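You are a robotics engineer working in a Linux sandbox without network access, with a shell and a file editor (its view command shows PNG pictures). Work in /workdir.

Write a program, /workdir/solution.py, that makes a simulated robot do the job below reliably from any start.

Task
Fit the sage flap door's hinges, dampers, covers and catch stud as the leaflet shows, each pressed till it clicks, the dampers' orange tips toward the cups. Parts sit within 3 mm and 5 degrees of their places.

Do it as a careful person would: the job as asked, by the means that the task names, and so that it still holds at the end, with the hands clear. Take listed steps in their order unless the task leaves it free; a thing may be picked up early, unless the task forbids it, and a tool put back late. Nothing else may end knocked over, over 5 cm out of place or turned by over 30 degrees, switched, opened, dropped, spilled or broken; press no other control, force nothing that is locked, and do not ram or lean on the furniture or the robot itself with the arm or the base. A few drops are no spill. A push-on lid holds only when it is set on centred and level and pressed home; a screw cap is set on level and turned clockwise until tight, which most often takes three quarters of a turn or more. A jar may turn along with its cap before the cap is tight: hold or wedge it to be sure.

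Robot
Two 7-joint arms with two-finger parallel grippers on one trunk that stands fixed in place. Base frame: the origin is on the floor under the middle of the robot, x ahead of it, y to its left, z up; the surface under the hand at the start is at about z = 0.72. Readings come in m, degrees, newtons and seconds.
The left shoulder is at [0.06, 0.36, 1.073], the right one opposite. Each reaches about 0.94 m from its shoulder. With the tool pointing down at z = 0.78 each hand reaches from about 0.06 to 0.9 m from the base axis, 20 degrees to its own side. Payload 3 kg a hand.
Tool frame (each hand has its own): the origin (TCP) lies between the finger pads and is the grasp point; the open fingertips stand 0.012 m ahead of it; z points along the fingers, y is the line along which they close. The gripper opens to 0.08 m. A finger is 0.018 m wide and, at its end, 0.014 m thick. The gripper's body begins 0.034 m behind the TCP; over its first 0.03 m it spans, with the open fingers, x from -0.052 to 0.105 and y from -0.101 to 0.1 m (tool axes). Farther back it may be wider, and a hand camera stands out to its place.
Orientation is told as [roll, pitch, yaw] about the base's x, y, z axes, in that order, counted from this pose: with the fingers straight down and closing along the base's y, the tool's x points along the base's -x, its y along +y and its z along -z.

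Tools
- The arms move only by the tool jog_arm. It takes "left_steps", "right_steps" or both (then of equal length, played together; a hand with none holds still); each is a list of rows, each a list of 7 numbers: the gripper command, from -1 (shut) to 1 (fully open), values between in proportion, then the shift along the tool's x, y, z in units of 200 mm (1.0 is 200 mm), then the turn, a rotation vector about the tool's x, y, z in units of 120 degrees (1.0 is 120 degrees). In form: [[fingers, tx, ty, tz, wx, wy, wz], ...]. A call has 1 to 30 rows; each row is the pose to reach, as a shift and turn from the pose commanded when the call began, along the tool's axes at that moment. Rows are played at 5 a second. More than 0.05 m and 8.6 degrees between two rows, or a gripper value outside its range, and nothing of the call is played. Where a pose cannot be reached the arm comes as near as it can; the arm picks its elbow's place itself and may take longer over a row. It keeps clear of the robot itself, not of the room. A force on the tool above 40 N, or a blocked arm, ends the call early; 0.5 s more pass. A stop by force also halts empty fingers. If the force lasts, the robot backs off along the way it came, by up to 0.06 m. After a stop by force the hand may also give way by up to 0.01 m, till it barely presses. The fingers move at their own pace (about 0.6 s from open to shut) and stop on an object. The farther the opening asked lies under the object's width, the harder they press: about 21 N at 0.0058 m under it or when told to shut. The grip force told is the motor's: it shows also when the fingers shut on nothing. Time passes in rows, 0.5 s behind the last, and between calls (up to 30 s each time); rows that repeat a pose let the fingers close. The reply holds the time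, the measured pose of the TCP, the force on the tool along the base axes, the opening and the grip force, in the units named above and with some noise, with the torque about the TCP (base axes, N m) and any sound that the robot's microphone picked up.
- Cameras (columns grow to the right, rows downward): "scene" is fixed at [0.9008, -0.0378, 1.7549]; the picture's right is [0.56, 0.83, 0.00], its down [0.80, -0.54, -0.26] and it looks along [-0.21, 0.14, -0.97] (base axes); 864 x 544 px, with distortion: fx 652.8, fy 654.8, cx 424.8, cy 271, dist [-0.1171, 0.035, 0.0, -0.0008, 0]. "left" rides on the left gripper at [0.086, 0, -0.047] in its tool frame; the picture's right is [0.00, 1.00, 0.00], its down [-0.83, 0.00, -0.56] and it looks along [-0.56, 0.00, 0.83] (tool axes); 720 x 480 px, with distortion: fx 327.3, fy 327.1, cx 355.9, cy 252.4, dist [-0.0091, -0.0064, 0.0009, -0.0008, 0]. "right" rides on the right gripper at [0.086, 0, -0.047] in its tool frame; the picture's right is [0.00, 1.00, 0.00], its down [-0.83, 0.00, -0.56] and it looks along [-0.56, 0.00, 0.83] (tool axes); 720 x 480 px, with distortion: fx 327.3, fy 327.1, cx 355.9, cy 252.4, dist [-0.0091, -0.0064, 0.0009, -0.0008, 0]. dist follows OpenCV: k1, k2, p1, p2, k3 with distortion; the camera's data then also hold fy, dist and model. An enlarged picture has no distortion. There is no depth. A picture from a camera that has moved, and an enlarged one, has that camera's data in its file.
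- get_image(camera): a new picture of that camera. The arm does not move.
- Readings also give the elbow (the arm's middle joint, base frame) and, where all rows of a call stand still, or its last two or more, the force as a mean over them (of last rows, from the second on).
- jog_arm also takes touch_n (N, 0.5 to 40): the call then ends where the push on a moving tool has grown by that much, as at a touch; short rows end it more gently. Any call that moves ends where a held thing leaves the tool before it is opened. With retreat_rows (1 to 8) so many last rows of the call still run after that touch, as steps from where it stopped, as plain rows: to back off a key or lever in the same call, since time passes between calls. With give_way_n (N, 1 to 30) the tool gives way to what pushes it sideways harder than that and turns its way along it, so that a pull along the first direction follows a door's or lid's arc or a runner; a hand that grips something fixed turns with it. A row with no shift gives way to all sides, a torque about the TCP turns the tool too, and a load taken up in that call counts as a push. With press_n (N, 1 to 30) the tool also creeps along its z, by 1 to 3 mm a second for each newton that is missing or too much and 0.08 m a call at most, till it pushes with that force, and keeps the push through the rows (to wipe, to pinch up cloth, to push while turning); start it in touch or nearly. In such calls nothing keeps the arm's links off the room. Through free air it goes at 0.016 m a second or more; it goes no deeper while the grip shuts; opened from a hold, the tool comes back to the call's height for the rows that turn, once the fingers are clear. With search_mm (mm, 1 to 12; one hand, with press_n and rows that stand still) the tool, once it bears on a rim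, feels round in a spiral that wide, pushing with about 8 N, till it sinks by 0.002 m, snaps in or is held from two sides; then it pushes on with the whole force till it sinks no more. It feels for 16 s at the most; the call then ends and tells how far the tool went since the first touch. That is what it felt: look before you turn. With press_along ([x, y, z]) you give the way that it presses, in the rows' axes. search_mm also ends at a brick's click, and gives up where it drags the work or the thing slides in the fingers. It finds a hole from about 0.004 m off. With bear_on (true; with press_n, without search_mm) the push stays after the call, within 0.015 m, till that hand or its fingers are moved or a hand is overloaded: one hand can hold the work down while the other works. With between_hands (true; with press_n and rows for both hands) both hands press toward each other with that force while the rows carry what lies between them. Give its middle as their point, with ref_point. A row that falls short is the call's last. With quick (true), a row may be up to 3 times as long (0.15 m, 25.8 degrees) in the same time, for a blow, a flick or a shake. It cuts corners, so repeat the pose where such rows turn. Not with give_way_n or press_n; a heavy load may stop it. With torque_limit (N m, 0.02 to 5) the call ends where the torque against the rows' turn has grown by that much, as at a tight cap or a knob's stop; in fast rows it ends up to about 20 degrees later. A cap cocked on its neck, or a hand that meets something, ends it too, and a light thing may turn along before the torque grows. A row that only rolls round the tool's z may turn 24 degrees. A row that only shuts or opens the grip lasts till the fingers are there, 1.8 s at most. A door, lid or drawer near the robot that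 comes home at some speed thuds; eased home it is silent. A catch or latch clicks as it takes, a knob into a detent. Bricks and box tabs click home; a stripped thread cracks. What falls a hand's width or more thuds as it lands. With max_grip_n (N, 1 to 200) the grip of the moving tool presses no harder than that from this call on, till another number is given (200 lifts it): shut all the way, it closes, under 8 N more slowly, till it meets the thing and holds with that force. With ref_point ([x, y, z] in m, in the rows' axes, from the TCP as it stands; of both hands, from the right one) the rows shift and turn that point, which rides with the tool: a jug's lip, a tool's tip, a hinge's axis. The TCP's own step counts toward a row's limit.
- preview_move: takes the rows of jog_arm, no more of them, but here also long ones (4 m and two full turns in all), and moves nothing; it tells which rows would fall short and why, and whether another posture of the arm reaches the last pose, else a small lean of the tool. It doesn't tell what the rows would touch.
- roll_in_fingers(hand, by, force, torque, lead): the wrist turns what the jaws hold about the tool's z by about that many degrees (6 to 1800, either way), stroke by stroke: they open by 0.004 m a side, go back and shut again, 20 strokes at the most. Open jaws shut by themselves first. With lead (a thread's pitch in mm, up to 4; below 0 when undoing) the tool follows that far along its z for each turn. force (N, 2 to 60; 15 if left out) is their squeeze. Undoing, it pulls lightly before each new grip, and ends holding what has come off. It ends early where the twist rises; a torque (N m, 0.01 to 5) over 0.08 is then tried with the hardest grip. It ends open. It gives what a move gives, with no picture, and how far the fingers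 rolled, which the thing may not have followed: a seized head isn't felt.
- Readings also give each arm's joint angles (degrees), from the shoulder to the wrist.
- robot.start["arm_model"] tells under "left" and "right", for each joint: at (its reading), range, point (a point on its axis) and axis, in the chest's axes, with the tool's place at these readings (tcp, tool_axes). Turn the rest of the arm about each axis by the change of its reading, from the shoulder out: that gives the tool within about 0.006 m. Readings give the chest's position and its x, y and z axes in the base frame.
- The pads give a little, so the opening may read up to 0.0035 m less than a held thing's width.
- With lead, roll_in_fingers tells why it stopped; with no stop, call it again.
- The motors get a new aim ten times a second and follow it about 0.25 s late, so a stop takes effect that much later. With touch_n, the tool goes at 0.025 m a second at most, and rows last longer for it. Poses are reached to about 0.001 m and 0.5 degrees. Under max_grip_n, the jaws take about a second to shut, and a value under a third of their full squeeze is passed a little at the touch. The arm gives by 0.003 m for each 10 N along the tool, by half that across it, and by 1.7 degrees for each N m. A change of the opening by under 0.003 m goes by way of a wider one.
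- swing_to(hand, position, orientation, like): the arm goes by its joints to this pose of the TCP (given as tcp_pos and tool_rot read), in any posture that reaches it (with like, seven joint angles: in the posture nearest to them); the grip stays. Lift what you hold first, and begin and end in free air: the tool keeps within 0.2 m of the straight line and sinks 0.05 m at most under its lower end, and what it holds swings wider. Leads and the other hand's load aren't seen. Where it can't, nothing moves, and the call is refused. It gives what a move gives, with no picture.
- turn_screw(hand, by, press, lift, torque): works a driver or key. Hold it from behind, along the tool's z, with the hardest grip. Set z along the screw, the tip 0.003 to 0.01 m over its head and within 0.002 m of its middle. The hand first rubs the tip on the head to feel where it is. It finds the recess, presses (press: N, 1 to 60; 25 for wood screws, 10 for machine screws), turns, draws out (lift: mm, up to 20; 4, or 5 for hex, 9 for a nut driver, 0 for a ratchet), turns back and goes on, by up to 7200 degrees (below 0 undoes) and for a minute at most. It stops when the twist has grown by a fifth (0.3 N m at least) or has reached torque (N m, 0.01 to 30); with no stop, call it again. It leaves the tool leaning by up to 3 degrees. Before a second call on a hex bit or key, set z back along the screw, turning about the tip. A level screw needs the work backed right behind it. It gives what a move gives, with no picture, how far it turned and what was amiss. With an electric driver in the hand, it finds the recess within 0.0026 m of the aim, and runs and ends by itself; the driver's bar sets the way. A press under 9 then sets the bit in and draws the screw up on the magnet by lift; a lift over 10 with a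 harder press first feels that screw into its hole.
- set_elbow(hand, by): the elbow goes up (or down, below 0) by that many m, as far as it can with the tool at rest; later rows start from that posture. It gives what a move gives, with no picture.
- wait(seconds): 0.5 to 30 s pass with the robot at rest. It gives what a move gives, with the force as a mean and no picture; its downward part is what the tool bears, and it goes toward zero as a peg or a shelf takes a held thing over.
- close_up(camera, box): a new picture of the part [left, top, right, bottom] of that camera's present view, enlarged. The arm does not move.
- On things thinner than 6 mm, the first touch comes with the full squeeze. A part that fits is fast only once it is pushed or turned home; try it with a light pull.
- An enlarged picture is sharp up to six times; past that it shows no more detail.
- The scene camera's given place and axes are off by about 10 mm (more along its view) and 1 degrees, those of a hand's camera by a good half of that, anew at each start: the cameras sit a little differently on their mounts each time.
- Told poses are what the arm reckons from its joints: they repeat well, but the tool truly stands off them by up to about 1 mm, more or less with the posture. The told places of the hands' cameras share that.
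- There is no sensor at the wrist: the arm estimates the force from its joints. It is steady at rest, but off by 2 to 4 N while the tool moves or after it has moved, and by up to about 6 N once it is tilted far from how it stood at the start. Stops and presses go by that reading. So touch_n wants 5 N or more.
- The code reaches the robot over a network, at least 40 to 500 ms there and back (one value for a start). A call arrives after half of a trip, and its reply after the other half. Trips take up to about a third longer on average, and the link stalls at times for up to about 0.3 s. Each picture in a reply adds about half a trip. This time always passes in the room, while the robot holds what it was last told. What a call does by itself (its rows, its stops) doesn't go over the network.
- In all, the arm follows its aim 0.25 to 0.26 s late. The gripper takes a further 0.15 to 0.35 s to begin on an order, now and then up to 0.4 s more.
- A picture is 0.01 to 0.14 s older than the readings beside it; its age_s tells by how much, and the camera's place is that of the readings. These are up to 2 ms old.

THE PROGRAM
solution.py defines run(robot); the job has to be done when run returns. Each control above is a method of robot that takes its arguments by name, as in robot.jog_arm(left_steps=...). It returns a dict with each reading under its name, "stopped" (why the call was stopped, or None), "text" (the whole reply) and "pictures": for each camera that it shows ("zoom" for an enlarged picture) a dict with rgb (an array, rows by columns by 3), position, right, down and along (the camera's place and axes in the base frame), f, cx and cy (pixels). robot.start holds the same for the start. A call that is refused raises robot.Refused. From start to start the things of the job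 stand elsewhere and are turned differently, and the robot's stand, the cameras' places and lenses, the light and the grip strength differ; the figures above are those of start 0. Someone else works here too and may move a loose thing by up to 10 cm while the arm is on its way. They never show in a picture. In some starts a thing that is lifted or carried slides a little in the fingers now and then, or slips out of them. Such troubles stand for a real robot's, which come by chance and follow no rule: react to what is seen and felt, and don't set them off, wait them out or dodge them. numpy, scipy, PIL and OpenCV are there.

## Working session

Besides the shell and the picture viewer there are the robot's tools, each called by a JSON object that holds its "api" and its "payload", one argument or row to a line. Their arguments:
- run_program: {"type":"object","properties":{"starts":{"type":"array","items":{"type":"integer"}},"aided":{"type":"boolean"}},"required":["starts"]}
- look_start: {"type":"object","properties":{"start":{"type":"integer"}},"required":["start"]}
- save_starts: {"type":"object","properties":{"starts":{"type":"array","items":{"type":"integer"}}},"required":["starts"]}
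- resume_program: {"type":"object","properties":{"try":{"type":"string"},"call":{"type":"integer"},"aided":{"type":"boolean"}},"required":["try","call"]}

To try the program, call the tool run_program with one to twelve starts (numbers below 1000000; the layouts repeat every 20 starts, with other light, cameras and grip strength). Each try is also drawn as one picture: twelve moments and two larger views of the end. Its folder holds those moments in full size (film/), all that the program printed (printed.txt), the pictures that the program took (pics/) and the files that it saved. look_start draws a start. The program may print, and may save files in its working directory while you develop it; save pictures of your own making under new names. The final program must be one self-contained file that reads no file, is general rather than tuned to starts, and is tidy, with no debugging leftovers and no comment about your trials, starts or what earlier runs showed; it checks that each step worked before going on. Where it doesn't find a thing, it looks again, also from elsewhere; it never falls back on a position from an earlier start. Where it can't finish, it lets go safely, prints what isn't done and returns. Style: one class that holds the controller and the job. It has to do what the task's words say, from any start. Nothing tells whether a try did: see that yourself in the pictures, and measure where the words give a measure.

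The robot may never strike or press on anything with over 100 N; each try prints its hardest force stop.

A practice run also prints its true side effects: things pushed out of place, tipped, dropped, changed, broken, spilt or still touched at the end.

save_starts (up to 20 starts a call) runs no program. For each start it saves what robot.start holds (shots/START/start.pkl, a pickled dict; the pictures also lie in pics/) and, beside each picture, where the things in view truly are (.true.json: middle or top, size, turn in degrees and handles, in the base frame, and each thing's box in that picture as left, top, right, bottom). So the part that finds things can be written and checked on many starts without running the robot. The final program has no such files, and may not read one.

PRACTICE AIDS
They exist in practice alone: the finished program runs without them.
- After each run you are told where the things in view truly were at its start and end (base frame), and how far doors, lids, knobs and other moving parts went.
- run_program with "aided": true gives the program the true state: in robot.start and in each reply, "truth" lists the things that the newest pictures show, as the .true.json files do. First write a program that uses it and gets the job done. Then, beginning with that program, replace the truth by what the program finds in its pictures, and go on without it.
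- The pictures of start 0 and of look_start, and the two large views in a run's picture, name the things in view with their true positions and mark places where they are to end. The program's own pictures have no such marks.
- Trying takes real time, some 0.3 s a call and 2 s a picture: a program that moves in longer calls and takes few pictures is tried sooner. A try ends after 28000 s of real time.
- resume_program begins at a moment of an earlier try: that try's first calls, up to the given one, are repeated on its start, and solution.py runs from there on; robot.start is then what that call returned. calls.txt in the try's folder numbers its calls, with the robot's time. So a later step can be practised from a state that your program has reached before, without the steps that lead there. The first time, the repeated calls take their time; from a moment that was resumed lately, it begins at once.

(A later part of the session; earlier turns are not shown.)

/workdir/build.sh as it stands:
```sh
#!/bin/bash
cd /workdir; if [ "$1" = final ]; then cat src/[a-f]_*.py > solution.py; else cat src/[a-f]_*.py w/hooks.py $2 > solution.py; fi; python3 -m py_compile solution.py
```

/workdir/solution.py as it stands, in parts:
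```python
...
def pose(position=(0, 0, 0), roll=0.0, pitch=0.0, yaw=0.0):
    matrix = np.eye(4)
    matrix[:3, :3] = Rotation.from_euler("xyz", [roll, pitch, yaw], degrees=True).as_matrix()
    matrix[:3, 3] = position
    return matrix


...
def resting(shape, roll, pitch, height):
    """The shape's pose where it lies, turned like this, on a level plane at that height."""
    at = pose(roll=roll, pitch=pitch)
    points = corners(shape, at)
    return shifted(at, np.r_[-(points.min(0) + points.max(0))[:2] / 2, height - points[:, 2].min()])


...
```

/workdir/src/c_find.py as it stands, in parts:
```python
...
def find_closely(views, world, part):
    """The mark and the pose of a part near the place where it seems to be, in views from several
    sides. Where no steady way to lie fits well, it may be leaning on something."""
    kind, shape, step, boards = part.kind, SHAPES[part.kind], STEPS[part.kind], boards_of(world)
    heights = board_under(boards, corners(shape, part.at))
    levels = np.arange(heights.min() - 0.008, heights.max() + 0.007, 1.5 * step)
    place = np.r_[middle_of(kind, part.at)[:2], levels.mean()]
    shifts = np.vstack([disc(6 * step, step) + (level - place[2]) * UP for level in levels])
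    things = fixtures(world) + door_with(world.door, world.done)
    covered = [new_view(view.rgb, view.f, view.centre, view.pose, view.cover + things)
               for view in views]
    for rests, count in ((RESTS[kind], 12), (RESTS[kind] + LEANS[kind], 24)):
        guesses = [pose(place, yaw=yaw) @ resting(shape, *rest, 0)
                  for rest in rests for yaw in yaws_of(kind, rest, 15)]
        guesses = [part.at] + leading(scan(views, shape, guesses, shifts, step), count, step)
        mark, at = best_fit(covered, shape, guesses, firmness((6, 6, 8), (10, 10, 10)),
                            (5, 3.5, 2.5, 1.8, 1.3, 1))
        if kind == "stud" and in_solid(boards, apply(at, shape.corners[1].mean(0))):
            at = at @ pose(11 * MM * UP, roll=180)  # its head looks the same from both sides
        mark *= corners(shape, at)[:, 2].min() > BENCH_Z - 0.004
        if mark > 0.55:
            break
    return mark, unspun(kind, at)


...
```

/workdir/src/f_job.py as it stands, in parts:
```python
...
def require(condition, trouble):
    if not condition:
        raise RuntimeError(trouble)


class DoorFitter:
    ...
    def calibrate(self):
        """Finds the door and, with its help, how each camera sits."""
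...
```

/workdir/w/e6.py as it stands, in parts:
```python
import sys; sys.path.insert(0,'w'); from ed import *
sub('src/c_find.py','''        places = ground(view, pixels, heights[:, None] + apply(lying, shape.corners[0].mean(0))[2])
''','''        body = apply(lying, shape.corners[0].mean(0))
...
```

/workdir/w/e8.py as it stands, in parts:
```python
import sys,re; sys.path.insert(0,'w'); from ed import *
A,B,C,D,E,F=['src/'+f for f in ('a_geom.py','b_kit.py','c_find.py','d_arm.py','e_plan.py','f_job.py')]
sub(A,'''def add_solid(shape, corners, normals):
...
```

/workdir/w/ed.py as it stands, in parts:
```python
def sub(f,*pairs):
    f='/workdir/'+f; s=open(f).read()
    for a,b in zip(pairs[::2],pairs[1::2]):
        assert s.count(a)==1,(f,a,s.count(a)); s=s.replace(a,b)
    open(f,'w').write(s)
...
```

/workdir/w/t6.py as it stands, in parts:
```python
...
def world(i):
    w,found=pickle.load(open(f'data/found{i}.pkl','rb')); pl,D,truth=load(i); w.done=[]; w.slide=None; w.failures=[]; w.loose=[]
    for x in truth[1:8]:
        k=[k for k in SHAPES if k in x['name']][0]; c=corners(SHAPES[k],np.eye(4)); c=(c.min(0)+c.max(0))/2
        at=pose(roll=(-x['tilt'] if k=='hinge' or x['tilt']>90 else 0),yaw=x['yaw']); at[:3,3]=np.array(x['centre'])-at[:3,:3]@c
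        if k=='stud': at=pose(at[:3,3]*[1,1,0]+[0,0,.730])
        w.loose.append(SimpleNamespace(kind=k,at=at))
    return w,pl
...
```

```bash
cd /workdir; sed -n 1,330p src/f_job.py
```

```text
# ---------------------------------------------------------------- the controller and the job

CAMERAS = ("scene", *HANDS)
BACK = pose(-0.06 * UP)


def require(condition, trouble):
    if not condition:
        raise RuntimeError(trouble)


class DoorFitter:
    """Drives the robot through the job. A step that goes wrong raises RuntimeError; the work then
    goes on from a new survey of the bench."""

    def __init__(self, robot):
        self.robot, self.readings = robot, robot.start
        self.troubles = (RuntimeError, ValueError, IndexError, cv2.error, robot.Refused)
        self.lenses = robot.start["pictures"]
        self.mounts = {name: inverse(self.carrier(name)) @ camera_of(self.lenses[name])
                       for name in CAMERAS}
        self.corrections = {name: np.eye(4) for name in CAMERAS}
        self.openings = {hand: 0.08 for hand in HANDS}
        self.clicks = 0  # the parts heard to snap in, less those heard to pop out
        self.load, self.aim = None, ("left", self.tool("left"))
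        self.world = SimpleNamespace(door=None, rack=None, leaflet=None, bench=None, clutter=[],
                                     loose=[], earlier=[], done=[], slide=None, refuted=[],
                                     failures=[])

    # ------------------------------------------------------------ moving

    def tool(self, hand):
        return pose(self.readings[f"{hand}_tcp_pos"], *self.readings[f"{hand}_tool_rot"]) @ DOWN

    def width(self, hand):
        return self.readings[f"{hand}_width"]

    def push(self, hand):
        """The upward force on a hand."""
        return self.readings.get(f"{hand}_mean force", self.readings[f"{hand}_contact_force"])[2]

    def heed(self, reply):
        """Counts the clicks that a reply tells of, and hands it on."""
        for line in reply["text"].splitlines():
            if line.startswith("heard"):
                self.clicks += line.count("snap") - line.count("pop")
        return reply

    def play(self, ways, **options):
        """One call that leads the hands through their poses; tells whether it ran to its end."""
        steps = {}
        for hand, way in ways.items():
            changes = [untwist(inverse(self.tool(hand)) @ tool) for tool in way]
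            steps[f"{hand}_steps"] = [[float(value) for value in (
                self.openings[hand] / 0.04 - 1, *change[:3] / 0.2, *np.degrees(change[3:]) / 120)]
                for change in changes]
        self.readings = self.heed(self.robot.jog_arm(**steps, **options))
        if self.load and self.width(self.load.hand) < self.load.grasp.width - 0.005:
            kind, self.load = self.load.part.kind, None
            raise RuntimeError(f"the {kind} slipped out of the fingers")
        return not self.readings["stopped"]

    def follow(self, hand, way):
        """Leads a hand along a way through free air; tells whether the arm could keep to it."""
        for leg in np.array_split(way + way[-1:], len(way) // 16 + 1):
            require(self.play({hand: leg}), f"a move was stopped: {self.readings['stopped']}")
            if not near(self.tool(hand), leg[-1], 0.008, 1.5):
                self.play({hand: straight(self.tool(hand), leg[-1], 0.02)[:16]})
            if not near(self.tool(hand), leg[-1], 0.008, 1.5):
                return False
        return True

    def move(self, hand, goal, step=0.02):
        require(self.follow(hand, straight(self.tool(hand), goal, step)), "a move fell short")

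    def unwind(self, hand, goal):
        """Swings an arm, high in the air, into an easy posture."""
        self.readings = self.heed(self.robot.swing_to(
            hand=hand, position=goal[:3, 3].tolist(), orientation=angles_of(goal @ DOWN).tolist(),
            like=EASY_JOINTS))

    def rise(self, hand, by):
        self.move(hand, shifted(self.tool(hand), by * UP), 0.012)

    def feel_down(self, hand, goal, force):
        """Comes down till it touches; gives the height that is left."""
        self.play({hand: straight(self.tool(hand), goal, 0.004)[:30]}, touch_n=force)
        return self.tool(hand)[2, 3] - goal[2, 3]

    def set_fingers(self, hand, opening):
        self.openings[hand] = opening
        self.play({hand: [self.tool(hand)] * 3})

    def travel(self, hand, goal):
        """Goes to the goal over all that is known to stand on the way."""
        start, points = self.tool(hand), hand_points(self.width(hand))
        level = min(0.95, max(start[2, 3], goal[2, 3]))
        if self.world.bench is not None:
            if self.load and self.load.hand == hand:
                points = np.vstack([points, corners(self.load.shape, self.load.held)])
            heights = present_relief(self.world).wide
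            level = max([level] + [tool[2, 3] + 0.012 - headroom(heights, apply(tool, points))
                                   for tool in swing(hand, start, goal, 0.008)])
        self.aim = hand, goal
        ends = [raised(start, level), raised(goal, level)]
        way_up = straight(start, ends[0], 0.02) if level > start[2, 3] + 0.003 else None
        way_down = straight(ends[1], goal, 0.02) if level > goal[2, 3] + MM else None
        if not all(self.follow(hand, way)
                   for way in (way_up, swing(hand, *ends, 0.04), way_down) if way):
            self.follow(hand, straight(self.tool(hand), raised(self.tool(hand), 0.97), 0.02))
            require(self.tool(hand)[2, 3] > 0.9, "the arm can't rise")
            self.unwind(hand, raised(goal, 0.97))
            self.move(hand, goal)

    def park(self, *hands):
        """Takes hands aside, out of each other's way and out of the scene camera's view."""
        for hand in hands:
            aside = tool_pose((0.25, 0.72 * SIDE[hand], 1.05), 45 * SIDE[hand])
            if not near(self.tool(hand), aside, 0.02, 5):
                self.travel(hand, aside)
                with contextlib.suppress(self.robot.Refused):
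                    self.unwind(hand, aside)

    def hover(self, hand, tool, height):
        """Brings one empty hand over a tool pose, with its fingers out of its camera's way."""
        self.park(OTHER[hand])
        self.openings[hand] = 0.06
        with contextlib.suppress(self.robot.Refused):
            self.readings = self.heed(self.robot.set_elbow(hand=hand, by=0.2))
        self.travel(hand, shifted(tool, height * UP))

    def stand_back(self, camera):
        """Gives a camera a free view of the bench from high above."""
        if camera in HANDS:
            self.hover(camera, tool_pose((0.5, 0.15 * SIDE[camera], 1.2), 180, 25), 0)
        else:
            self.park(*HANDS)

    # ------------------------------------------------------------ looking

    def carrier(self, camera):
        return self.tool(camera) if camera in HANDS else np.eye(4)

    def view_of(self, camera, picture):
        cover = [(finger_shape(self.width(camera)), self.tool(camera))] if camera in HANDS else []
        at = self.carrier(camera) @ self.mounts[camera] @ self.corrections[camera]
        return new_view(picture["rgb"], picture["f"], (picture["cx"], picture["cy"]), at, cover)

    def zoom(self, camera, box):
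        reply = self.heed(self.robot.close_up(camera=camera, box=[int(value) for value in box]))
        return self.view_of(camera, reply["pictures"]["zoom"])

    def look(self, camera, points=None, margin=0.0):
        """An enlarged view of these points and a margin (m) round them, else the whole view."""
        whole = self.view_of(camera, self.lenses[camera])
        part = whole if points is None else crop(whole, points, margin)
        corner = np.rint(whole.centre - part.centre)
        return self.zoom(camera, [*corner, *(corner + part.size)])

    def plans(self, camera):
        """A coarse and a fine plan view of the bench round the door, joined from enlarged views."""
        self.stand_back(camera)
        height, width = self.lenses[camera]["rgb"].shape[:2]
        tile = [width / 3, (0.72 if camera in HANDS else 1) * height / 3]
        views = [self.zoom(camera, np.multiply([i, k, i + 1, k + 1], tile * 2))
                 for i in range(3) for k in range(3)]
        middle = np.r_[self.world.door[:2, 3], BENCH_Z]
        return [plan_view(views, middle, 0.56, grain) for grain in (1.4 * MM, 0.7 * MM)]

    def calibrate_hand(self, hand, door):
        """Finds how a hand's camera sits, from views of the door; gives the door's pose."""
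        out = (door[:3, 3] - SHOULDERS[hand])[:2]
        spot = [*(SHOULDERS[hand][:2] + unit(out) * min(norm(out), 0.68)), DOOR_Z]
        bearing, views, seen = np.degrees(np.arctan2(out[1], out[0])), [], []
        for turn, lean in ((85, 0), (0, -12), (-90, 10), (-175, 12)):
            self.hover(hand, tool_pose(spot, bearing + SIDE[hand] * turn, lean), 0.15)
            view = self.look(hand)
            mark, at = find_door_near(view, door)
            if mark > 0.4:
                views.append(view)
                seen.append(at)
        require(len(views) >= 3, f"the {hand} hand's camera doesn't find the door")
        self.corrections[hand], door = calibrated(views, seen, door, DOOR)
        require(sum(agreement(view, DOOR, door, MM) > 0.35 for view in views) >= 3,
                f"the {hand} hand's views of the door don't agree")
        return door

    def calibrate(self):
        """Finds the door and, with its help, how each camera sits."""
        self.corrections = {name: np.eye(4) for name in CAMERAS}
        for camera in CAMERAS:
            self.stand_back(camera)
            view = self.look(camera)
            door = find_door(view, [])
            if door is not None:
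                break
        require(door is not None, "the door isn't found")
        door = laid_flat(view, door)
        left = self.calibrate_hand("left", door)
        self.stand_back("scene")
        view = self.look("scene", corners(DOOR, left), 0.07)
        seen = find_door(view, [])
        right = self.calibrate_hand("right", door)
        require(near(left, right, 0.008, 2), "the door has moved")
        self.world.door = between(left, right, 0.5)
        if seen is not None:
            self.corrections["scene"] = (inverse(view.pose) @ self.world.door @ inverse(seen)
                                         @ view.pose)

    def survey(self):
        """Finds the door and all that lies round it. What one look doesn't show is sought more
        thoroughly, and then with the other cameras."""
        world, door = self.world, None
        world.earlier, world.loose, world.clutter, world.slide = world.loose, [], [], None
        for number, camera in enumerate(("scene", *CAMERAS)):
            coarse, fine = self.plans(camera)
            if door is None:
                door = find_door(fine, world.done)
                if door is None:
                    continue
                world.door = laid_flat(fine, door)
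            tint = door_tint(fine, world.door)
            find_fixtures(coarse, colours(coarse, tint), world)
            for part in sightings(fine, colours(fine, tint), world, thorough=number > 0):
                unmoved = [other for other in world.earlier
                           if not other.approached and apart(part, other) < 0.005]
                if unmoved:
                    world.loose += unmoved[:1]
                else:
                    self.study(part)
            if len(world.loose) == len(open_sites(world)):
                break
        require(door is not None, "the door isn't found")

    def study(self, part):
        """Looks from two sides at what seems to be a part, and adds it to the world if it is."""
        world, views = self.world, []
        move = viewing_move(world, part)
        if move.cost < np.inf:
            for tool in move.tools:
                self.hover(move.hand, tool, 0)
                views.append(self.look(move.hand, corners(SHAPES[part.kind], part.at), 0.035))
            mark, at = find_closely(views, world, part)
            found = SimpleNamespace(kind=part.kind, at=at, approached=False, set_aside=False)
            if mark > 0.5 and all(apart(found, other) > 0.01 for other in world.loose):
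                world.loose.append(found)
                world.clutter = [rim for rim in world.clutter
                                 if depth_in(rim, middle_of(part.kind, at)) < -0.01]
                return True
        world.refuted.append(part)
        return False

    def find_again(self, part):
        """Finds a part that has just been tipped or pushed."""
        self.world.loose = [other for other in self.world.loose if other is not part]
        if not self.study(part):
            self.survey()

    def sight_door(self, view, spot):
        """Measures the door round a spot, given in its frame, in a close view."""
        mark, at = locate(view, merged(door_with(inverse(spot), self.world.done)),
                          [self.world.door @ spot], disc(0.009, 1.5 * MM),
                          firmness((3, 3, 0.7), (0.4, 0.4, 0.7)))
        require(mark > 0.35, "the door isn't where it was")
        self.world.door = at @ inverse(spot)

    def sight_part(self, hand, part):
        """Measures a loose part under a hand."""
        world, shape = self.world, SHAPES[part.kind]
        view = self.look(hand, corners(shape, part.at), 0.02)
        view.cover += fixtures(world) + door_with(world.door, world.done)
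        mark, at = locate(view, shape, [turned(part.at, turn) for turn in (0, -6, 6)],
                          disc(0.012, 1.5 * MM), firmness((3, 3, 1.5), (2, 2, 4)))
        require(mark > 0.42, f"the {part.kind} isn't where it was seen")
        part.at = unspun(part.kind, at)

    def sight_load(self, more=np.zeros((0, 3))):
        """Measures how the held part sits in the fingers, in a view that shows more points too."""
        load, tool = self.load, self.tool(self.load.hand)
        view = self.look(load.hand, np.vstack([corners(load.shape, tool @ load.held), more]), 0.012)
        guesses = [tool @ pose(pitch=slip) @ load.held for slip in (0, -6, 6, -12, 12, -18, 18)]
        mark, at = locate(view, load.shape, guesses, disc(0.009, 1.5 * MM, *tool[:3, [0, 2]].T),
                          firmness((3, 1.2, 3), (1.5, 5, 1.5), tool))
        require(mark > 0.35, f"the {load.part.kind} isn't seen in the fingers")
        load.held = inverse(tool) @ at
        view.cover.append((load.shape, at))
        return view

    def sits_home(self, hand, site):
        """Whether the part at a site under a hand sits in its place."""
        world, shape, seat = self.world, SHAPES[site.kind], self.world.door @ site.seat
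        view = self.look(hand, corners(shape, seat), 0.015)
        view.cover += door_with(world.door, [other for other in world.done if other is not site])
        mark, at = best_fit([view], shape, [seat, shifted(seat, 4 * MM * UP)],
                            firmness((2, 2, 2), (2, 2, 2)))
        return mark > 0.3 and near(seat, at, 0.003, 5)

    # ------------------------------------------------------------ handling parts

    def approach(self, part, plan):
        """Brings a hand over a part and measures it. Gives the move that plan makes of the costs
        of taking it, or None if the closer look rules that out."""
        move, part.approached = plan(taking_now(self.world, part)), True
        require(move.cost < np.inf, f"there is no way to move the {part.kind}")
        for _ in range(4):
            hand = move.hand
            self.hover(hand, part.at @ move.grasp.tool, 0.05)
            self.sight_part(hand, part)
            taking = taking_now(self.world, part)
            taking[move.index] -= 0.6
            move = plan(taking)
            if move.cost == np.inf:
                return None
            over = shifted(part.at @ move.grasp.tool, 0.05 * UP)
            if move.hand == hand and near(self.tool(hand), over, 0.025, 25):
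                return move
        raise RuntimeError(f"no grasp of the {part.kind} holds up")

    def grip(self, part, move, at):
        """Shuts the fingers on a part that is at that pose."""
        self.set_fingers(move.hand, 0)
        require(-0.0035 < self.width(move.hand) - move.grasp.width < 0.002,
                f"the {part.kind} isn't gripped")
        self.load = SimpleNamespace(hand=move.hand, part=part, shape=SHAPES[part.kind],
                                    grasp=move.grasp, held=inverse(self.tool(move.hand)) @ at)

    def take(self, part, move):
        """Comes down round a part, grips it and lifts it."""
```

```bash
cd /workdir; sed -n 331,700p src/f_job.py; cat w/hooks.py
```

```text
        hand, tool = move.hand, part.at @ move.grasp.tool
        self.openings[hand] = move.grasp.opening
        self.move(hand, shifted(tool, 0.035 * UP))
        require(self.feel_down(hand, tool, 8) < 0.003,
                f"the fingers met something at the {part.kind}")
        self.grip(part, move, part.at)
        self.world.loose = [other for other in self.world.loose if other is not part]
        self.rise(hand, 0.025)

    def let_go(self):
        load, self.load = self.load, None
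        self.set_fingers(load.hand, load.grasp.opening)
        self.rise(load.hand, 0.04)

    def hand_room(self, tool):
        """How far the loaded hand could sink from that pose before it touches anything."""
        return headroom(present_relief(self.world).narrow,
                        apply(tool, hand_points(self.load.grasp.width + 0.006)))

    def put_down(self, at):
        """Sets the held part down at that pose."""
        load = self.load
        self.travel(load.hand, shifted(at @ load.grasp.tool, 0.03 * UP))
        with contextlib.suppress(RuntimeError):
            self.sight_load()
        tool = at @ inverse(load.held)
        tool = shifted(tool, max(0, -self.hand_room(tool)) * UP)
        self.move(load.hand, shifted(tool, 0.015 * UP))
        self.feel_down(load.hand, shifted(tool, -0.002 * UP), 6)
        load.part.at, load.part.set_aside = at, True
        self.world.loose.append(load.part)
        self.let_go()

    def hand_over(self):
        """Passes a part that is held from below to the other hand, which takes it from above.
        Gives that hand's move to a free spot."""
        load = self.load
        move = spare_move(self.world, load.part, taking_over(load.part.kind, load.hand, load.grasp),
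                          [upright(load.part.kind)])
        require(move.cost < np.inf, f"there is no free spot for the {load.part.kind}")
        at = meeting_pose({load.hand: load.grasp.tool, move.hand: move.grasp.tool}, move.hand,
                          self.world.bench)
        self.travel(load.hand, at @ inverse(load.held))
        with contextlib.suppress(RuntimeError):
            self.sight_load()
        at = self.tool(load.hand) @ load.held
        self.openings[move.hand] = move.grasp.opening
        self.travel(move.hand, at @ move.grasp.tool @ BACK)
        self.move(move.hand, at @ move.grasp.tool, 0.008)
        self.grip(load.part, move, at)
        load.part.at = move.target
        self.back_off(load.hand)
        self.park(load.hand)
        return move

    def back_off(self, hand):
        """Opens a hand a little and draws it back along its fingers."""
        self.set_fingers(hand, min(0.08, self.width(hand) + 0.01))
        self.move(hand, self.tool(hand) @ BACK, 0.012)

    def set_aside(self, part):
        """Moves a part to a free spot on the door, and rights it as far as one move can."""
        def plan(taking):
            lift = lifting_move(self.world, part, taking)
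            if lift.cost < np.inf:
                return lift
            return spare_move(self.world, part, taking, next_rests(part))

        move = self.approach(part, plan)
        if move:
            self.take(part, move)
            if from_below(move.grasp):
                move = self.hand_over()
            self.put_down(move.target)
            if tilt_of(move.target) > 25:
                self.find_again(part)

    def drag(self, part):
        """Drags a part that the fingers can't get round to where there is room for them."""
        move, part.approached = dragging_move(self.world, part), True
        require(move.cost < np.inf, f"the {part.kind} can't be taken")
        self.hover(move.hand, part.at @ move.hold.tool, 0.05)
        self.sight_part(move.hand, part)
        self.openings[move.hand] = move.hold.opening
        for height in (0.015, 0.003):
            self.move(move.hand, shifted(part.at @ move.hold.tool, height * UP), 0.006)
        tool, step = self.tool(move.hand), max(0.002, norm(move.shift) / 24)
        way = [tool] * 5 + straight(tool, shifted(tool, move.shift), step)
        self.play({move.hand: way}, press_n=4, press_along=(-tool[2, :3]).tolist())
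        self.rise(move.hand, 0.03)
        part.at = shifted(part.at, move.shift / 2)
        self.find_again(part)

    def line_up(self, seat):
        """Brings the held part right over its seat (door's frame); gives the tool's pose for when
        it is home."""
        world, load = self.world, self.load
        home = world.door @ seat @ inverse(load.held)
        for height in (0.035, 0.022, 0.022, 0.022):
            self.travel(load.hand, shifted(home, height * UP))
            self.sight_door(self.sight_load(apply(world.door @ seat, disc(0.032, 0.008))), seat)
            expected, home = home, world.door @ seat @ inverse(load.held)
            require(self.hand_room(home) > -1.5 * MM,
                    f"the {load.part.kind} has shifted too far in the fingers")
            if height < 0.03 and near(expected, home, 2 * MM, 4):
                break
        self.move(load.hand, shifted(home, 0.016 * UP))
        return home

    def press_home(self, hand, home):
        """Presses down till it clicks; tells whether it did, or at least got down to that pose.
        A held part that is caught on a rim feels round for its way in."""
        clicks, rest = self.clicks, self.push(hand)
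        self.feel_down(hand, shifted(home, -0.002 * UP), 7)
        for force in (10, 15):
            if self.clicks <= clicks:
                tool = self.tool(hand)
                caught = self.load and force > 10 and tool[2, 3] > home[2, 3] + 0.005
                self.play({hand: [tool] * 6}, press_n=force, press_along=(-tool[2, :3]).tolist(),
                          **(dict(search_mm=3) if caught else {}))
        ease = np.clip((self.push(hand) - rest - 2) * 0.5 * MM, 0, 0.012)
        self.play({hand: [shifted(self.tool(hand), ease * UP)]})
        return self.clicks > clicks or self.tool(hand)[2, 3] < home[2, 3] + 0.002

    def press_on(self, hand, site):
        """Presses with the shut fingers on the part that sits at a site right under them."""
        world, tool = self.world, self.tool(hand)
        heights = relief_of(world, door_with(world.door, world.done + [site])).narrow
        self.set_fingers(hand, 0.002)
        self.press_home(hand, shifted(tool, -headroom(heights, apply(tool, hand_points(0))) * UP))
        self.openings[hand] = 0.03
        self.move(hand, tool, 0.008)

    def fit_part(self, part, site):
        """Takes a part and presses it into its site."""
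        world = self.world
        move = self.approach(part, lambda taking: fitting_move(
            present_relief(world, part), part.kind, taking, part.at, world.door @ site.seat))
        if not move:
            return
        self.take(part, move)
        seat, clicks = inverse(world.door) @ move.target, self.clicks
        for _ in range(3):
            if self.press_home(move.hand, self.line_up(seat)):
                break
            self.rise(move.hand, 0.025)
        else:
            raise RuntimeError(f"{site.name} doesn't go in")
        self.let_go()
        if self.clicks <= clicks:
            self.press_on(move.hand, site)
        require(self.clicks > clicks, f"{site.name} doesn't click")
        require(self.sits_home(move.hand, site), f"{site.name} isn't in its place")
        world.done.append(site)

    def slide_door(self):
        """Slides the door with both hands, as planned."""
        world, slide = self.world, self.world.slide
        self.park(*HANDS)
        for hand, hold in slide.holds.items():
            self.openings[hand] = 0.06
            self.travel(hand, shifted(world.door @ hold.tool, 0.06 * UP))
            spot = pose([*hold.tool[:2, 3], 0])
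            self.sight_door(self.look(hand, apply(world.door @ spot, disc(0.06, 0.02))), spot)
            tool = world.door @ hold.tool
            self.openings[hand] = hold.opening
            self.move(hand, shifted(tool, 0.025 * UP))
            require(self.feel_down(hand, tool, 8) < 0.003, "the fingers met something at the door")
            self.set_fingers(hand, hold.closed)
        way = door_way(world.door, slide.goal)[1:31] @ inverse(world.door)
        self.play({hand: way @ self.tool(hand) for hand in HANDS})
        for hand, hold in slide.holds.items():
            self.set_fingers(hand, hold.opening)
        for hand in HANDS:
            self.rise(hand, 0.05)
        world.door = slide.goal
        self.survey()

    def inspect(self):
        """Seeks what was heard to come loose: presses the fitted parts again, the latest first,
        and opens the sites of those that are out of place."""
        world = self.world
        for site in world.done[::-1]:
            if self.clicks < len(world.done):
                tools, costs = site_reach(world.door, site)
                hand, grasp = np.unravel_index(costs.argmin(), costs.shape)
                self.hover(HANDS[hand], tools[grasp], 0.045)
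                around = apply(world.door @ site.seat, disc(0.05, 0.01))
                self.sight_door(self.look(HANDS[hand], around), site.seat)
                if self.sits_home(HANDS[hand], site):
                    self.press_on(HANDS[hand], site)
                else:
                    world.done = [other for other in world.done if other is not site]
        self.clicks = len(world.done)
        self.survey()

    # ------------------------------------------------------------ the job

    def advance(self):
        """Does the next thing that the job needs."""
        world = self.world
        if not world.slide and site_strain(world.door, open_sites(world)) == np.inf:
            world.slide = door_move(world)
            require(world.slide, "the door can't be brought within reach")
        movable = [part for part in world.loose if taking_now(world, part).min() < np.inf]
        for part in movable:
            if not part.set_aside and in_the_way(world, part):
                return self.set_aside(part)
        if world.slide:
            return self.slide_door()
        kind = open_sites(world)[0].kind
        options = [(fitting_move(present_relief(world, part), kind, taking_now(world, part),
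                                 part.at, world.door @ site.seat).cost, part, site)
                   for part in world.loose if part.kind == kind for site in open_sites(world, kind)]
        require(options, f"no {kind} is found")
        cost, part, site = min(options, key=lambda option: option[0])
        if cost < np.inf:
            return self.fit_part(part, site)
        for other in sorted(movable, key=lambda other: other is not part):
            if taking_now(world, part, other).min() < np.inf:
                require(not other.set_aside, f"the {kind} can't be brought to its place")
                return self.set_aside(other)
        return self.drag(part)

    def recover(self):
        """Gets the empty hands clear and puts back what is held."""
        self.world.failures.append(self.aim)
        for hand in HANDS:
            with contextlib.suppress(*self.troubles):
                if self.tool(hand)[2, 3] < 1.03 and not (self.load and self.load.hand == hand):
                    self.back_off(hand)
        for attempt in range(3):
            with contextlib.suppress(*self.troubles):
                if self.load:
                    hand, at = self.load.hand, self.load.part.at
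                    self.park(*[OTHER[hand], hand][:1 + attempt])
                    self.put_down(at if attempt < 2 else self.near_spot())

    def near_spot(self):
        """A pose for the held part on the door, as near to its arm as there is room."""
        world, load = self.world, self.load
        lying = resting(load.shape, *angles_of(DOWN @ load.held)[:2], 0)
        spots = [world.door @ spot for _, spot in spare_spots(world, load.part, lying, ())]
        return min(spots, key=lambda spot: strain(load.hand, spot @ inverse(load.held)))

    def work(self):
        """Does the job step by step, and tells at the end what isn't done."""
        surveyed = False
        for _ in range(70):
            try:
                if self.world.door is None:
                    self.calibrate()
                elif not surveyed:
                    self.survey()
                    surveyed = True
                elif self.clicks < len(self.world.done):
                    self.inspect()
                elif open_sites(self.world):
                    self.advance()
                else:
                    break
            except self.troubles as trouble:
                print(f"Setback: {trouble}.")
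                self.recover()
                surveyed = False
        with contextlib.suppress(*self.troubles):
            self.park(*HANDS)
        left = ", ".join(site.name for site in open_sites(self.world))
        print(f"Not done: {left}." if left else "All parts are fitted.")


def run(robot):
    DoorFitter(robot).work()


# ================================================================ development hooks
import pickle, time, traceback
_n=[0]; _log=open('log.txt','w'); _F=[None]
def _say(*a):
    print('%6.1f'%(_F[0].readings['time_s'] if _F[0] else 0),*a,file=_log,flush=True)
def _fmt(X): return 'None' if X is None else '[%.1f %.1f %.1f | %.1f %.1f %.1f]'%(*X[:3,3]*1e3,*Rotation.from_matrix(X[:3,:3]).as_euler('xyz',degrees=True))
def _name(shape):
    for k,v in list(SHAPES.items())+[('door',DOOR),('rack',RACK),('leaflet',LEAFLET)]:
        if v is shape: return k
    return 'site'
def _draw(v,items,name):
    im=(255*(np.ascontiguousarray(v.rgb[:,:,::-1])/255.)**0.7).astype(np.uint8)
    for sh,T in items:
        for p in edges(v,sh,T)[1]: cv2.circle(im,(int(p[0]*16),int(p[1]*16)),16,(0,255,0),-1,cv2.LINE_AA,4)
    _n[0]+=1; fn='o%03d_%s'%(_n[0],name); cv2.imwrite(fn+'.jpg',im); return fn
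def _bare(v): return dict(rgb=cv2.imencode('.png',v.rgb)[1],f=v.f,centre=v.centre,pose=v.pose,cover=v.cover,tool=v.cover[0][1] if v.cover else None)
_best_fit=best_fit
def best_fit(views,shape,starts,firm,*a,**k):
    m,at=_best_fit(views,shape,starts,firm,*a,**k)
    for view in views:
        fn=_draw(view,[(shape,at)] if at is not None else [],_name(shape))
        if len(view.cover): pickle.dump((_bare(view),shape,starts,at),open(fn+'.pkl','wb'))
    _say('   fit',fn,'%.2f'%m,_fmt(at))
    return m,at
_sightings=sightings
def sightings(view,hue,world,thorough):
    t=time.process_time(); ps=[]; w={**vars(world),'slide':None,'loose':[],'done':[s.name for s in world.done]}
    for p in _sightings(view,hue,world,thorough):
        _say('   seen',p.kind+_fmt(p.at),'%.2f'%p.mark); ps.append(p); yield p
    fn=_draw(view,loose_things(ps)+fixtures(world)+[(DOOR,world.door)],'survey')
    pickle.dump((_bare(view),w),open(fn+'.pkl','wb'))
    _say('   parts',fn,'%.0fs'%(time.process_time()-t),'door',_fmt(world.door),'clutter',len(world.clutter),'loose',len(world.loose))
def _short(a):
    if isinstance(a,np.ndarray) and a.shape==(4,4): return _fmt(a)
    if isinstance(a,SimpleNamespace): return getattr(a,'name',None) or (a.kind+_fmt(a.at) if hasattr(a,'kind') else ('goal'+_fmt(a.goal) if hasattr(a,'goal') else ('%s cost %.1f grasp %s open %.0f'%(a.hand,a.cost,_fmt(a.grasp.tool@DOWN),a.grasp.opening*1e3) if hasattr(a,'grasp') else '.')))
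    if isinstance(a,float): return '%.4f'%a
    return '' if callable(a) else str(a)[:60]
def _wrap(name):
    f=getattr(DoorFitter,name)
    def g(self,*a,**k):
        _F[0]=self; _say(name,*map(_short,a),*[f'{x}={_short(y)}' for x,y in k.items()])
        r=f(self,*a,**k)
        if name=='calibrate': _say('  corr',*[c+_fmt(x) for c,x in self.corrections.items()],'door',_fmt(self.world.door))
        if name=='sight_load': _say('   held',_fmt(self.load.held))
        if r is not None and name!='sight_load': _say('  ',name,'->',_short(r))
        return r
    setattr(DoorFitter,name,g)
for _m in vars(DoorFitter).copy():
    if not _m.startswith('_') and _m not in 'heed view_of hand_room plans stand_back grip tool width push play follow move rise set_fingers travel park hover carrier zoom look advance work feel_down'.split(): _wrap(_m)
_play=DoorFitter.play
def _p(self,ways,**o):
    _F[0]=self
    try: return _play(self,ways,**o)
    finally:
        r=self.readings; extra=[x[:60 if 'as much as was asked' in x else 170] for x in r['text'].split('\n') if not x.startswith(('left','right','chest','time_s')) and x.strip()]
        for h,w in ways.items():
            d,a=gap(self.tool(h),w[-1])
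            if o or extra or d>0.004 or a>1 or len(ways)>1 or (self.openings[h]==0 and len(w)==3): _say('     play',h,len(w),{k:v for k,v in o.items() if k!='press_along'},'left',np.round((self.tool(h)-w[-1])[:3,3]*1e3,1),'%.1fdeg'%a,'z %.1f'%(self.tool(h)[2,3]*1e3),'F',r.get(h+'_mean force',r[h+'_contact_force']),'w',r[h+'_width'],*extra,*(['J',r[h+'_joint angles']] if d>0.004 and not o else []))
DoorFitter.play=_p
_park=DoorFitter.park
def _pk(self,*hands):
    t=self.readings['time_s']; _park(self,*hands)
    if self.readings['time_s']>t:
        for h in hands: _say('     parked',h,np.round(self.readings[h+'_joint angles']).astype(int).tolist(),self.readings[h+'_elbow'])
DoorFitter.park=_pk
_print=print
def print(*a,**k):
    _print(*a,**k)
    if 'file' not in k: _say('##',*a)
def run(robot):
    t=time.time(); f=DoorFitter(robot); f.troubles=(RuntimeError,robot.Refused)
    try: f.work()
    except Exception: print(traceback.format_exc()[-900:])
    print('clicks',f.clicks,'real %.0fs cpu %.0fs'%(time.time()-t,time.process_time()))
```

```bash
cd /workdir; export OMP_NUM_THREADS=1 OPENBLAS_NUM_THREADS=1
python3 - <<'E'
import sys; sys.path.insert(0,'w'); from ed import *
sub('c_find.py' if False else 'src/c_find.py',
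"""        guesses = [pose(place, yaw=yaw) @ resting(shape, *rest, 0)
                  for rest in rests""","""        guesses = [pose(place, yaw=yaw) @ resting(shape, *rest, 0)
                   for rest in rests""")
E
cat w/ed.py; ./build.sh final; python3 -m pyflakes solution.py 2>&1 | head; python3 -m pycodestyle --max-line-length=100 solution.py 2>&1 | head; ./build.sh; timeout 560 python3 w/t11.py start0 start5 start6 start7 | cut -c1-220
```

```text
def sub(f,*pairs):
    f='/workdir/'+f; s=open(f).read()
    for a,b in zip(pairs[::2],pairs[1::2]):
        assert s.count(a)==1,(f,a,s.count(a)); s=s.replace(a,b)
    open(f,'w').write(s)
def cut(f,a,b,new):
    f='/workdir/'+f; s=open(f).read(); assert s.count(a)==1,(a,s.count(a)); i=s.index(a); k=s.index(b,i+1) if b else len(s)
    open(f,'w').write(s[:i]+new+s[k:])
python3.13: No module named pyflakes
python3.13: No module named pycodestyle
start0   m45 17s aside-cR3 slide hL1 hR1 dL1 dR1 cL1 cR2 aside-sL4 aside-sL4 aside-sR1 sL1 32s
start5   m46 15s slide hL1 hR1 dL1 DRAG-d4 aside-dR4 dR1 cL2 cR2 sL1 27s
start6   m52 19s hL1 aside-hL3 hR1 dR1 dR1 cR0 cR1 aside-sR2 sR1 32s
start7   m44 16s aside-cR2 aside-cL3 aside-dL2 slide hL1 hR1 dL1 dR3 cL1 cR2 sL1 31s
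```

```bash
cd /workdir; python3 - <<'E'
import sys; sys.path.insert(0,'w'); from ed import *
sub('src/f_job.py',
"""            try:
                if self.world.door is None:
                    self.calibrate()""","""            try:
                require(not self.load, "the held part isn't put down yet")
                if self.world.door is None:
                    self.calibrate()""")
E
./build.sh
```

```text
(no output)
```

{"api": "run_program", "payload": {
  "starts": [190,192,193,196,206,207,191,205]
}}

```text
start 190: the program ran to its end; ended at 579 s after 326 calls; force stops 0; side effects: none; picture: runs/030_start190/film.png
truly, at the start (base frame, m): sage flap door middle [0.755, -0.095, 0.731], turned 134.0 degrees; press-in hinge middle [0.464, 0.046, 0.746], turned -45.0 degrees; soft-close damper middle [0.487, -0.04, 0.731], turned 107.0 degrees; arm cover middle [0.365, -0.041, 0.727], turned -38.0 degrees; press-in hinge middle [0.605, 0.115, 0.744], turned 5.0 degrees; soft-close damper middle [0.688, -0.24, 0.731], turned 114.0 degrees; arm cover middle [0.547, -0.157, 0.727], turned -108.0 degrees; catch stud middle [0.457, -0.13, 0.73], turned -160.0 degrees
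truly, at the end (base frame, m): sage flap door middle [0.751, -0.093, 0.731], turned 133.0 degrees; press-in hinge middle [0.757, -0.245, 0.749], turned 133.0 degrees; soft-close damper middle [0.767, -0.235, 0.768], turned 133.0 degrees; arm cover middle [0.581, -0.094, 0.762], turned -47.0 degrees; press-in hinge middle [0.6, -0.076, 0.749], turned 133.0 degrees; soft-close damper middle [0.61, -0.067, 0.768], turned 133.0 degrees; arm cover middle [0.738, -0.263, 0.762], turned -47.0 degrees; catch stud middle [0.797, -0.051, 0.741], turned -178.0 degrees
Setback: cover 2 isn't in its place.
All parts are fitted.
clicks 7 real 585s cpu 103s

start 192: the program ran to its end; ended at 593 s after 302 calls; force stops 0; side effects: none; picture: runs/030_start192/film.png
truly, at the start (base frame, m): sage flap door middle [0.636, 0.069, 0.731], turned 135.0 degrees; press-in hinge middle [0.358, 0.223, 0.746], turned -45.0 degrees; soft-close damper middle [0.339, 0.104, 0.731], turned 127.0 degrees; arm cover middle [0.538, -0.022, 0.727], turned -28.0 degrees; press-in hinge middle [0.45, 0.315, 0.746], turned -45.0 degrees; soft-close damper middle [0.407, 0.088, 0.731], turned -1.0 degrees; arm cover middle [0.448, 0.036, 0.727], turned 29.0 degrees; catch stud middle [0.45, 0.207, 0.732], turned -157.0 degrees
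truly, at the end (base frame, m): sage flap door middle [0.636, 0.069, 0.731], turned 135.0 degrees; press-in hinge middle [0.484, 0.079, 0.749], turned 135.0 degrees; soft-close damper middle [0.658, -0.073, 0.768], turned 136.0 degrees; arm cover middle [0.63, -0.101, 0.762], turned -44.0 degrees; press-in hinge middle [0.648, -0.082, 0.749], turned 136.0 degrees; soft-close damper middle [0.494, 0.089, 0.768], turned 135.0 degrees; arm cover middle [0.466, 0.06, 0.762], turned -45.0 degrees; catch stud middle [0.679, 0.113, 0.741], turned -171.0 degrees
All parts are fitted.
clicks 7 real 574s cpu 91s

start 193: the program ran to its end; ended at 710 s after 334 calls; force stops 0; side effects: none; picture: runs/030_start193/film.png
truly, at the start (base frame, m): sage flap door middle [0.653, 0.121, 0.731], turned -43.0 degrees; press-in hinge middle [0.393, 0.259, 0.746], turned -45.0 degrees; soft-close damper middle [0.4, 0.162, 0.731], turned -56.0 degrees; arm cover middle [0.54, 0.02, 0.727], turned -174.0 degrees; press-in hinge middle [0.509, 0.407, 0.738], turned 107.0 degrees; soft-close damper middle [0.636, -0.096, 0.731], turned -117.0 degrees; arm cover middle [0.688, -0.153, 0.727], turned 140.0 degrees; catch stud middle [0.425, 0.104, 0.73], turned 14.0 degrees
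truly, at the end (base frame, m): sage flap door middle [0.653, 0.121, 0.731], turned -43.0 degrees; press-in hinge middle [0.636, 0.272, 0.749], turned -43.0 degrees; soft-close damper middle [0.795, 0.105, 0.768], turned -43.0 degrees; arm cover middle [0.654, 0.291, 0.762], turned 137.0 degrees; press-in hinge middle [0.804, 0.115, 0.749], turned -43.0 degrees; soft-close damper middle [0.627, 0.262, 0.768], turned -43.0 degrees; arm cover middle [0.822, 0.134, 0.762], turned 137.0 degrees; catch stud middle [0.61, 0.076, 0.741], turned 1.0 degrees
Setback: the hinge slipped out of the fingers.
All parts are fitted.
clicks 7 real 663s cpu 107s

start 196: the program ran to its end; ended at 859 s after 406 calls; force stops 0; side effects: none; picture: runs/030_start196/film.png
truly, at the start (base frame, m): sage flap door middle [0.696, -0.051, 0.731], turned -51.0 degrees; press-in hinge middle [0.325, 0.059, 0.733], turned -17.0 degrees; soft-close damper middle [0.566, -0.138, 0.731], turned -159.0 degrees; arm cover middle [0.463, -0.036, 0.727], turned 161.0 degrees; press-in hinge middle [0.52, 0.174, 0.746], turned -45.0 degrees; soft-close damper middle [0.473, -0.097, 0.731], turned -32.0 degrees; arm cover middle [0.778, -0.295, 0.727], turned 115.0 degrees; catch stud middle [0.603, -0.225, 0.73], turned -57.0 degrees
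truly, at the end (base frame, m): sage flap door middle [0.668, -0.042, 0.731], turned -65.0 degrees; press-in hinge middle [0.807, -0.104, 0.749], turned -65.0 degrees; soft-close damper middle [0.794, -0.11, 0.768], turned -65.0 degrees; arm cover middle [0.733, 0.116, 0.762], turned 115.0 degrees; press-in hinge middle [0.709, 0.104, 0.749], turned -65.0 degrees; soft-close damper middle [0.697, 0.099, 0.768], turned -65.0 degrees; arm cover middle [0.83, -0.093, 0.762], turned 115.0 degrees; catch stud middle [0.612, -0.068, 0.741], turned -127.0 degrees
Setback: the hinge slipped out of the fingers.
Setback: the cover isn't gripped.
All parts are fitted.
clicks 7 real 833s cpu 148s

start 206: the program ran to its end; ended at 665 s after 315 calls; force stops 0; side effects: none; picture: runs/030_start206/film.png
truly, at the start (base frame, m): sage flap door middle [0.667, -0.066, 0.731], turned 146.0 degrees; press-in hinge middle [0.438, 0.2, 0.738], turned -122.0 degrees; soft-close damper middle [0.425, -0.079, 0.731], turned 93.0 degrees; arm cover middle [0.424, 0.02, 0.727], turned 174.0 degrees; press-in hinge middle [0.512, 0.29, 0.733], turned 70.0 degrees; soft-close damper middle [0.52, -0.182, 0.731], turned 25.0 degrees; arm cover middle [0.578, -0.23, 0.727], turned -29.0 degrees; catch stud middle [0.266, 0.037, 0.73], turned -80.0 degrees
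truly, at the end (base frame, m): sage flap door middle [0.667, -0.066, 0.731], turned 146.0 degrees; press-in hinge middle [0.516, -0.084, 0.749], turned 146.0 degrees; soft-close damper middle [0.524, -0.073, 0.768], turned 146.0 degrees; arm cover middle [0.502, -0.106, 0.762], turned 146.0 degrees; press-in hinge middle [0.707, -0.213, 0.749], turned 146.0 degrees; soft-close damper middle [0.715, -0.202, 0.768], turned 146.0 degrees; arm cover middle [0.692, -0.235, 0.762], turned -34.0 degrees; catch stud middle [0.702, -0.015, 0.741], turned -138.0 degrees
All parts are fitted.
clicks 7 real 601s cpu 84s

start 207: the program ran to its end; ended at 957 s after 456 calls; force stops 0; side effects: none; picture: runs/030_start207/film.png
truly, at the start (base frame, m): sage flap door middle [0.695, 0.046, 0.731], turned -46.0 degrees; press-in hinge middle [0.464, 0.188, 0.746], turned -45.0 degrees; soft-close damper middle [0.434, 0.262, 0.731], turned -99.0 degrees; arm cover middle [0.568, -0.003, 0.727], turned 48.0 degrees; press-in hinge middle [0.556, 0.28, 0.746], turned -45.0 degrees; soft-close damper middle [0.591, -0.063, 0.731], turned -3.0 degrees; arm cover middle [0.686, -0.198, 0.727], turned -175.0 degrees; catch stud middle [0.522, 0.023, 0.73], turned -81.0 degrees
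truly, at the end (base frame, m): sage flap door middle [0.668, 0.03, 0.731], turned -73.0 degrees; press-in hinge middle [0.728, 0.17, 0.749], turned -72.0 degrees; soft-close damper middle [0.784, -0.054, 0.768], turned -73.0 degrees; arm cover middle [0.822, -0.042, 0.762], turned 106.0 degrees; press-in hinge middle [0.797, -0.05, 0.749], turned -73.0 degrees; soft-close damper middle [0.715, 0.166, 0.768], turned -72.0 degrees; arm cover middle [0.754, 0.178, 0.762], turned 107.0 degrees; catch stud middle [0.609, 0.012, 0.741], turned -96.0 degrees
Setback: the cover isn't where it was seen.
All parts are fitted.
clicks 7 real 836s cpu 135s

start 191: the program ran to its end; ended at 810 s after 413 calls; force stops 0; side effects: none; picture: runs/030_start191/film.png
truly, at the start (base frame, m): sage flap door middle [0.764, -0.04, 0.731], turned -44.0 degrees; press-in hinge middle [0.499, 0.082, 0.746], turned -45.0 degrees; soft-close damper middle [0.507, -0.061, 0.731], turned -16.0 degrees; arm cover middle [0.625, -0.098, 0.729], turned 163.0 degrees; press-in hinge middle [0.591, 0.174, 0.746], turned -45.0 degrees; soft-close damper middle [0.541, -0.131, 0.731], turned 160.0 degrees; arm cover middle [0.723, -0.217, 0.727], turned 70.0 degrees; catch stud middle [0.398, 0.022, 0.73], turned 87.0 degrees; flap door leaflet middle [0.944, 0.2, 0.794], turned -49.0 degrees
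truly, at the end (base frame, m): sage flap door middle [0.681, -0.093, 0.731], turned -70.0 degrees; press-in hinge middle [0.735, 0.049, 0.749], turned -70.0 degrees; soft-close damper middle [0.722, 0.044, 0.768], turned -70.0 degrees; arm cover middle [0.759, 0.058, 0.762], turned 110.0 degrees; press-in hinge middle [0.813, -0.167, 0.749], turned -70.0 degrees; soft-close damper middle [0.8, -0.172, 0.768], turned -70.0 degrees; arm cover middle [0.838, -0.158, 0.762], turned -70.0 degrees; catch stud middle [0.622, -0.114, 0.741], turned 77.0 degrees
Setback: the damper isn't where it was seen.
All parts are fitted.
clicks 7 real 770s cpu 116s

start 205: the program ran to its end; ended at 865 s after 430 calls; force stops 0; side effects: none; picture: runs/030_start205/film.png
truly, at the start (base frame, m): sage flap door middle [0.775, -0.061, 0.731], turned -53.0 degrees; press-in hinge middle [0.545, -0.078, 0.733], turned 48.0 degrees; soft-close damper middle [0.355, 0.059, 0.731], turned 71.0 degrees; arm cover middle [0.431, -0.006, 0.727], turned -149.0 degrees; press-in hinge middle [0.607, 0.162, 0.735], turned 5.0 degrees; soft-close damper middle [0.507, 0.003, 0.731], turned 150.0 degrees; arm cover middle [0.587, -0.181, 0.727], turned 44.0 degrees; catch stud middle [0.426, 0.237, 0.73], turned 158.0 degrees
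truly, at the end (base frame, m): sage flap door middle [0.707, -0.084, 0.731], turned -75.0 degrees; press-in hinge middle [0.832, -0.17, 0.749], turned -75.0 degrees; soft-close damper middle [0.819, -0.173, 0.768], turned -76.0 degrees; arm cover middle [0.858, -0.163, 0.762], turned 105.0 degrees; press-in hinge middle [0.775, 0.053, 0.749], turned -76.0 degrees; soft-close damper middle [0.761, 0.049, 0.768], turned -75.0 degrees; arm cover middle [0.8, 0.059, 0.762], turned 104.0 degrees; catch stud middle [0.647, -0.099, 0.741], turned 52.0 degrees
Setback: the damper isn't where it was seen.
Setback: the fingers met something at the damper.
All parts are fitted.
clicks 7 real 843s cpu 146s
```

```bash
cd /workdir; cat w/lg.sh; grep -n "##" runs/030_start190/log.txt; grep -n "fit_part\|sits_home ->" runs/030_start190/log.txt | cut -c1-160
```

```text
#!/bin/bash
# lg.sh dir from_time to_time
awk -v a=$2 -v b=$3 '{ if ($1+0>0 || $1=="0.0") t=$1+0; if (t>=a && t<=b) print }' /workdir/runs/$1/log.txt | grep -v "sight_load\|sight_door\|let_go\|line_up ->\| take [a-z]*\[\|^ *[0-9.]* line_up\|press_home \[" | sed 's/stopped in row.*hand): the force on the tool changed.*/TOUCH/; s/  */ /g' | cut -c1-${4:-190}
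238: 408.6 ## Setback: cover 2 isn't in its place.
364: 579.3 ## All parts are fitted.
365: 579.3 ## clicks 7 real 585s cpu 103s
63: 224.2 fit_part hinge[606.6 84.9 734.8 | 2.3 1.7 4.2] hinge 2
98: 270.0    sits_home -> True
99: 270.0 fit_part hinge[441.9 24.8 738.0 | -0.1 -0.8 -45.4] hinge 1
135: 323.7    sits_home -> True
136: 323.7 fit_part damper[682.8 -242.6 729.0 | -0.1 0.1 114.2] damper 2
169: 351.1    sits_home -> True
170: 351.1 fit_part damper[481.2 -41.5 729.1 | -0.2 0.3 106.6] damper 1
203: 378.7    sits_home -> True
204: 378.7 fit_part cover[364.7 -41.7 732.2 | -0.5 5.4 -37.8] cover 2
237: 408.6    sits_home -> False
253: 443.1 fit_part cover[547.3 -156.7 731.0 | -0.1 -0.0 -108.1] cover 1
286: 477.8    sits_home -> True
287: 477.8 fit_part cover[581.3 -95.3 766.6 | -3.4 -1.7 131.3] cover 2
323: 521.4    sits_home -> True
324: 521.4 fit_part stud[456.5 -130.4 728.9 | -0.3 -0.2 -0.0] stud
360: 567.2    sits_home -> True
```

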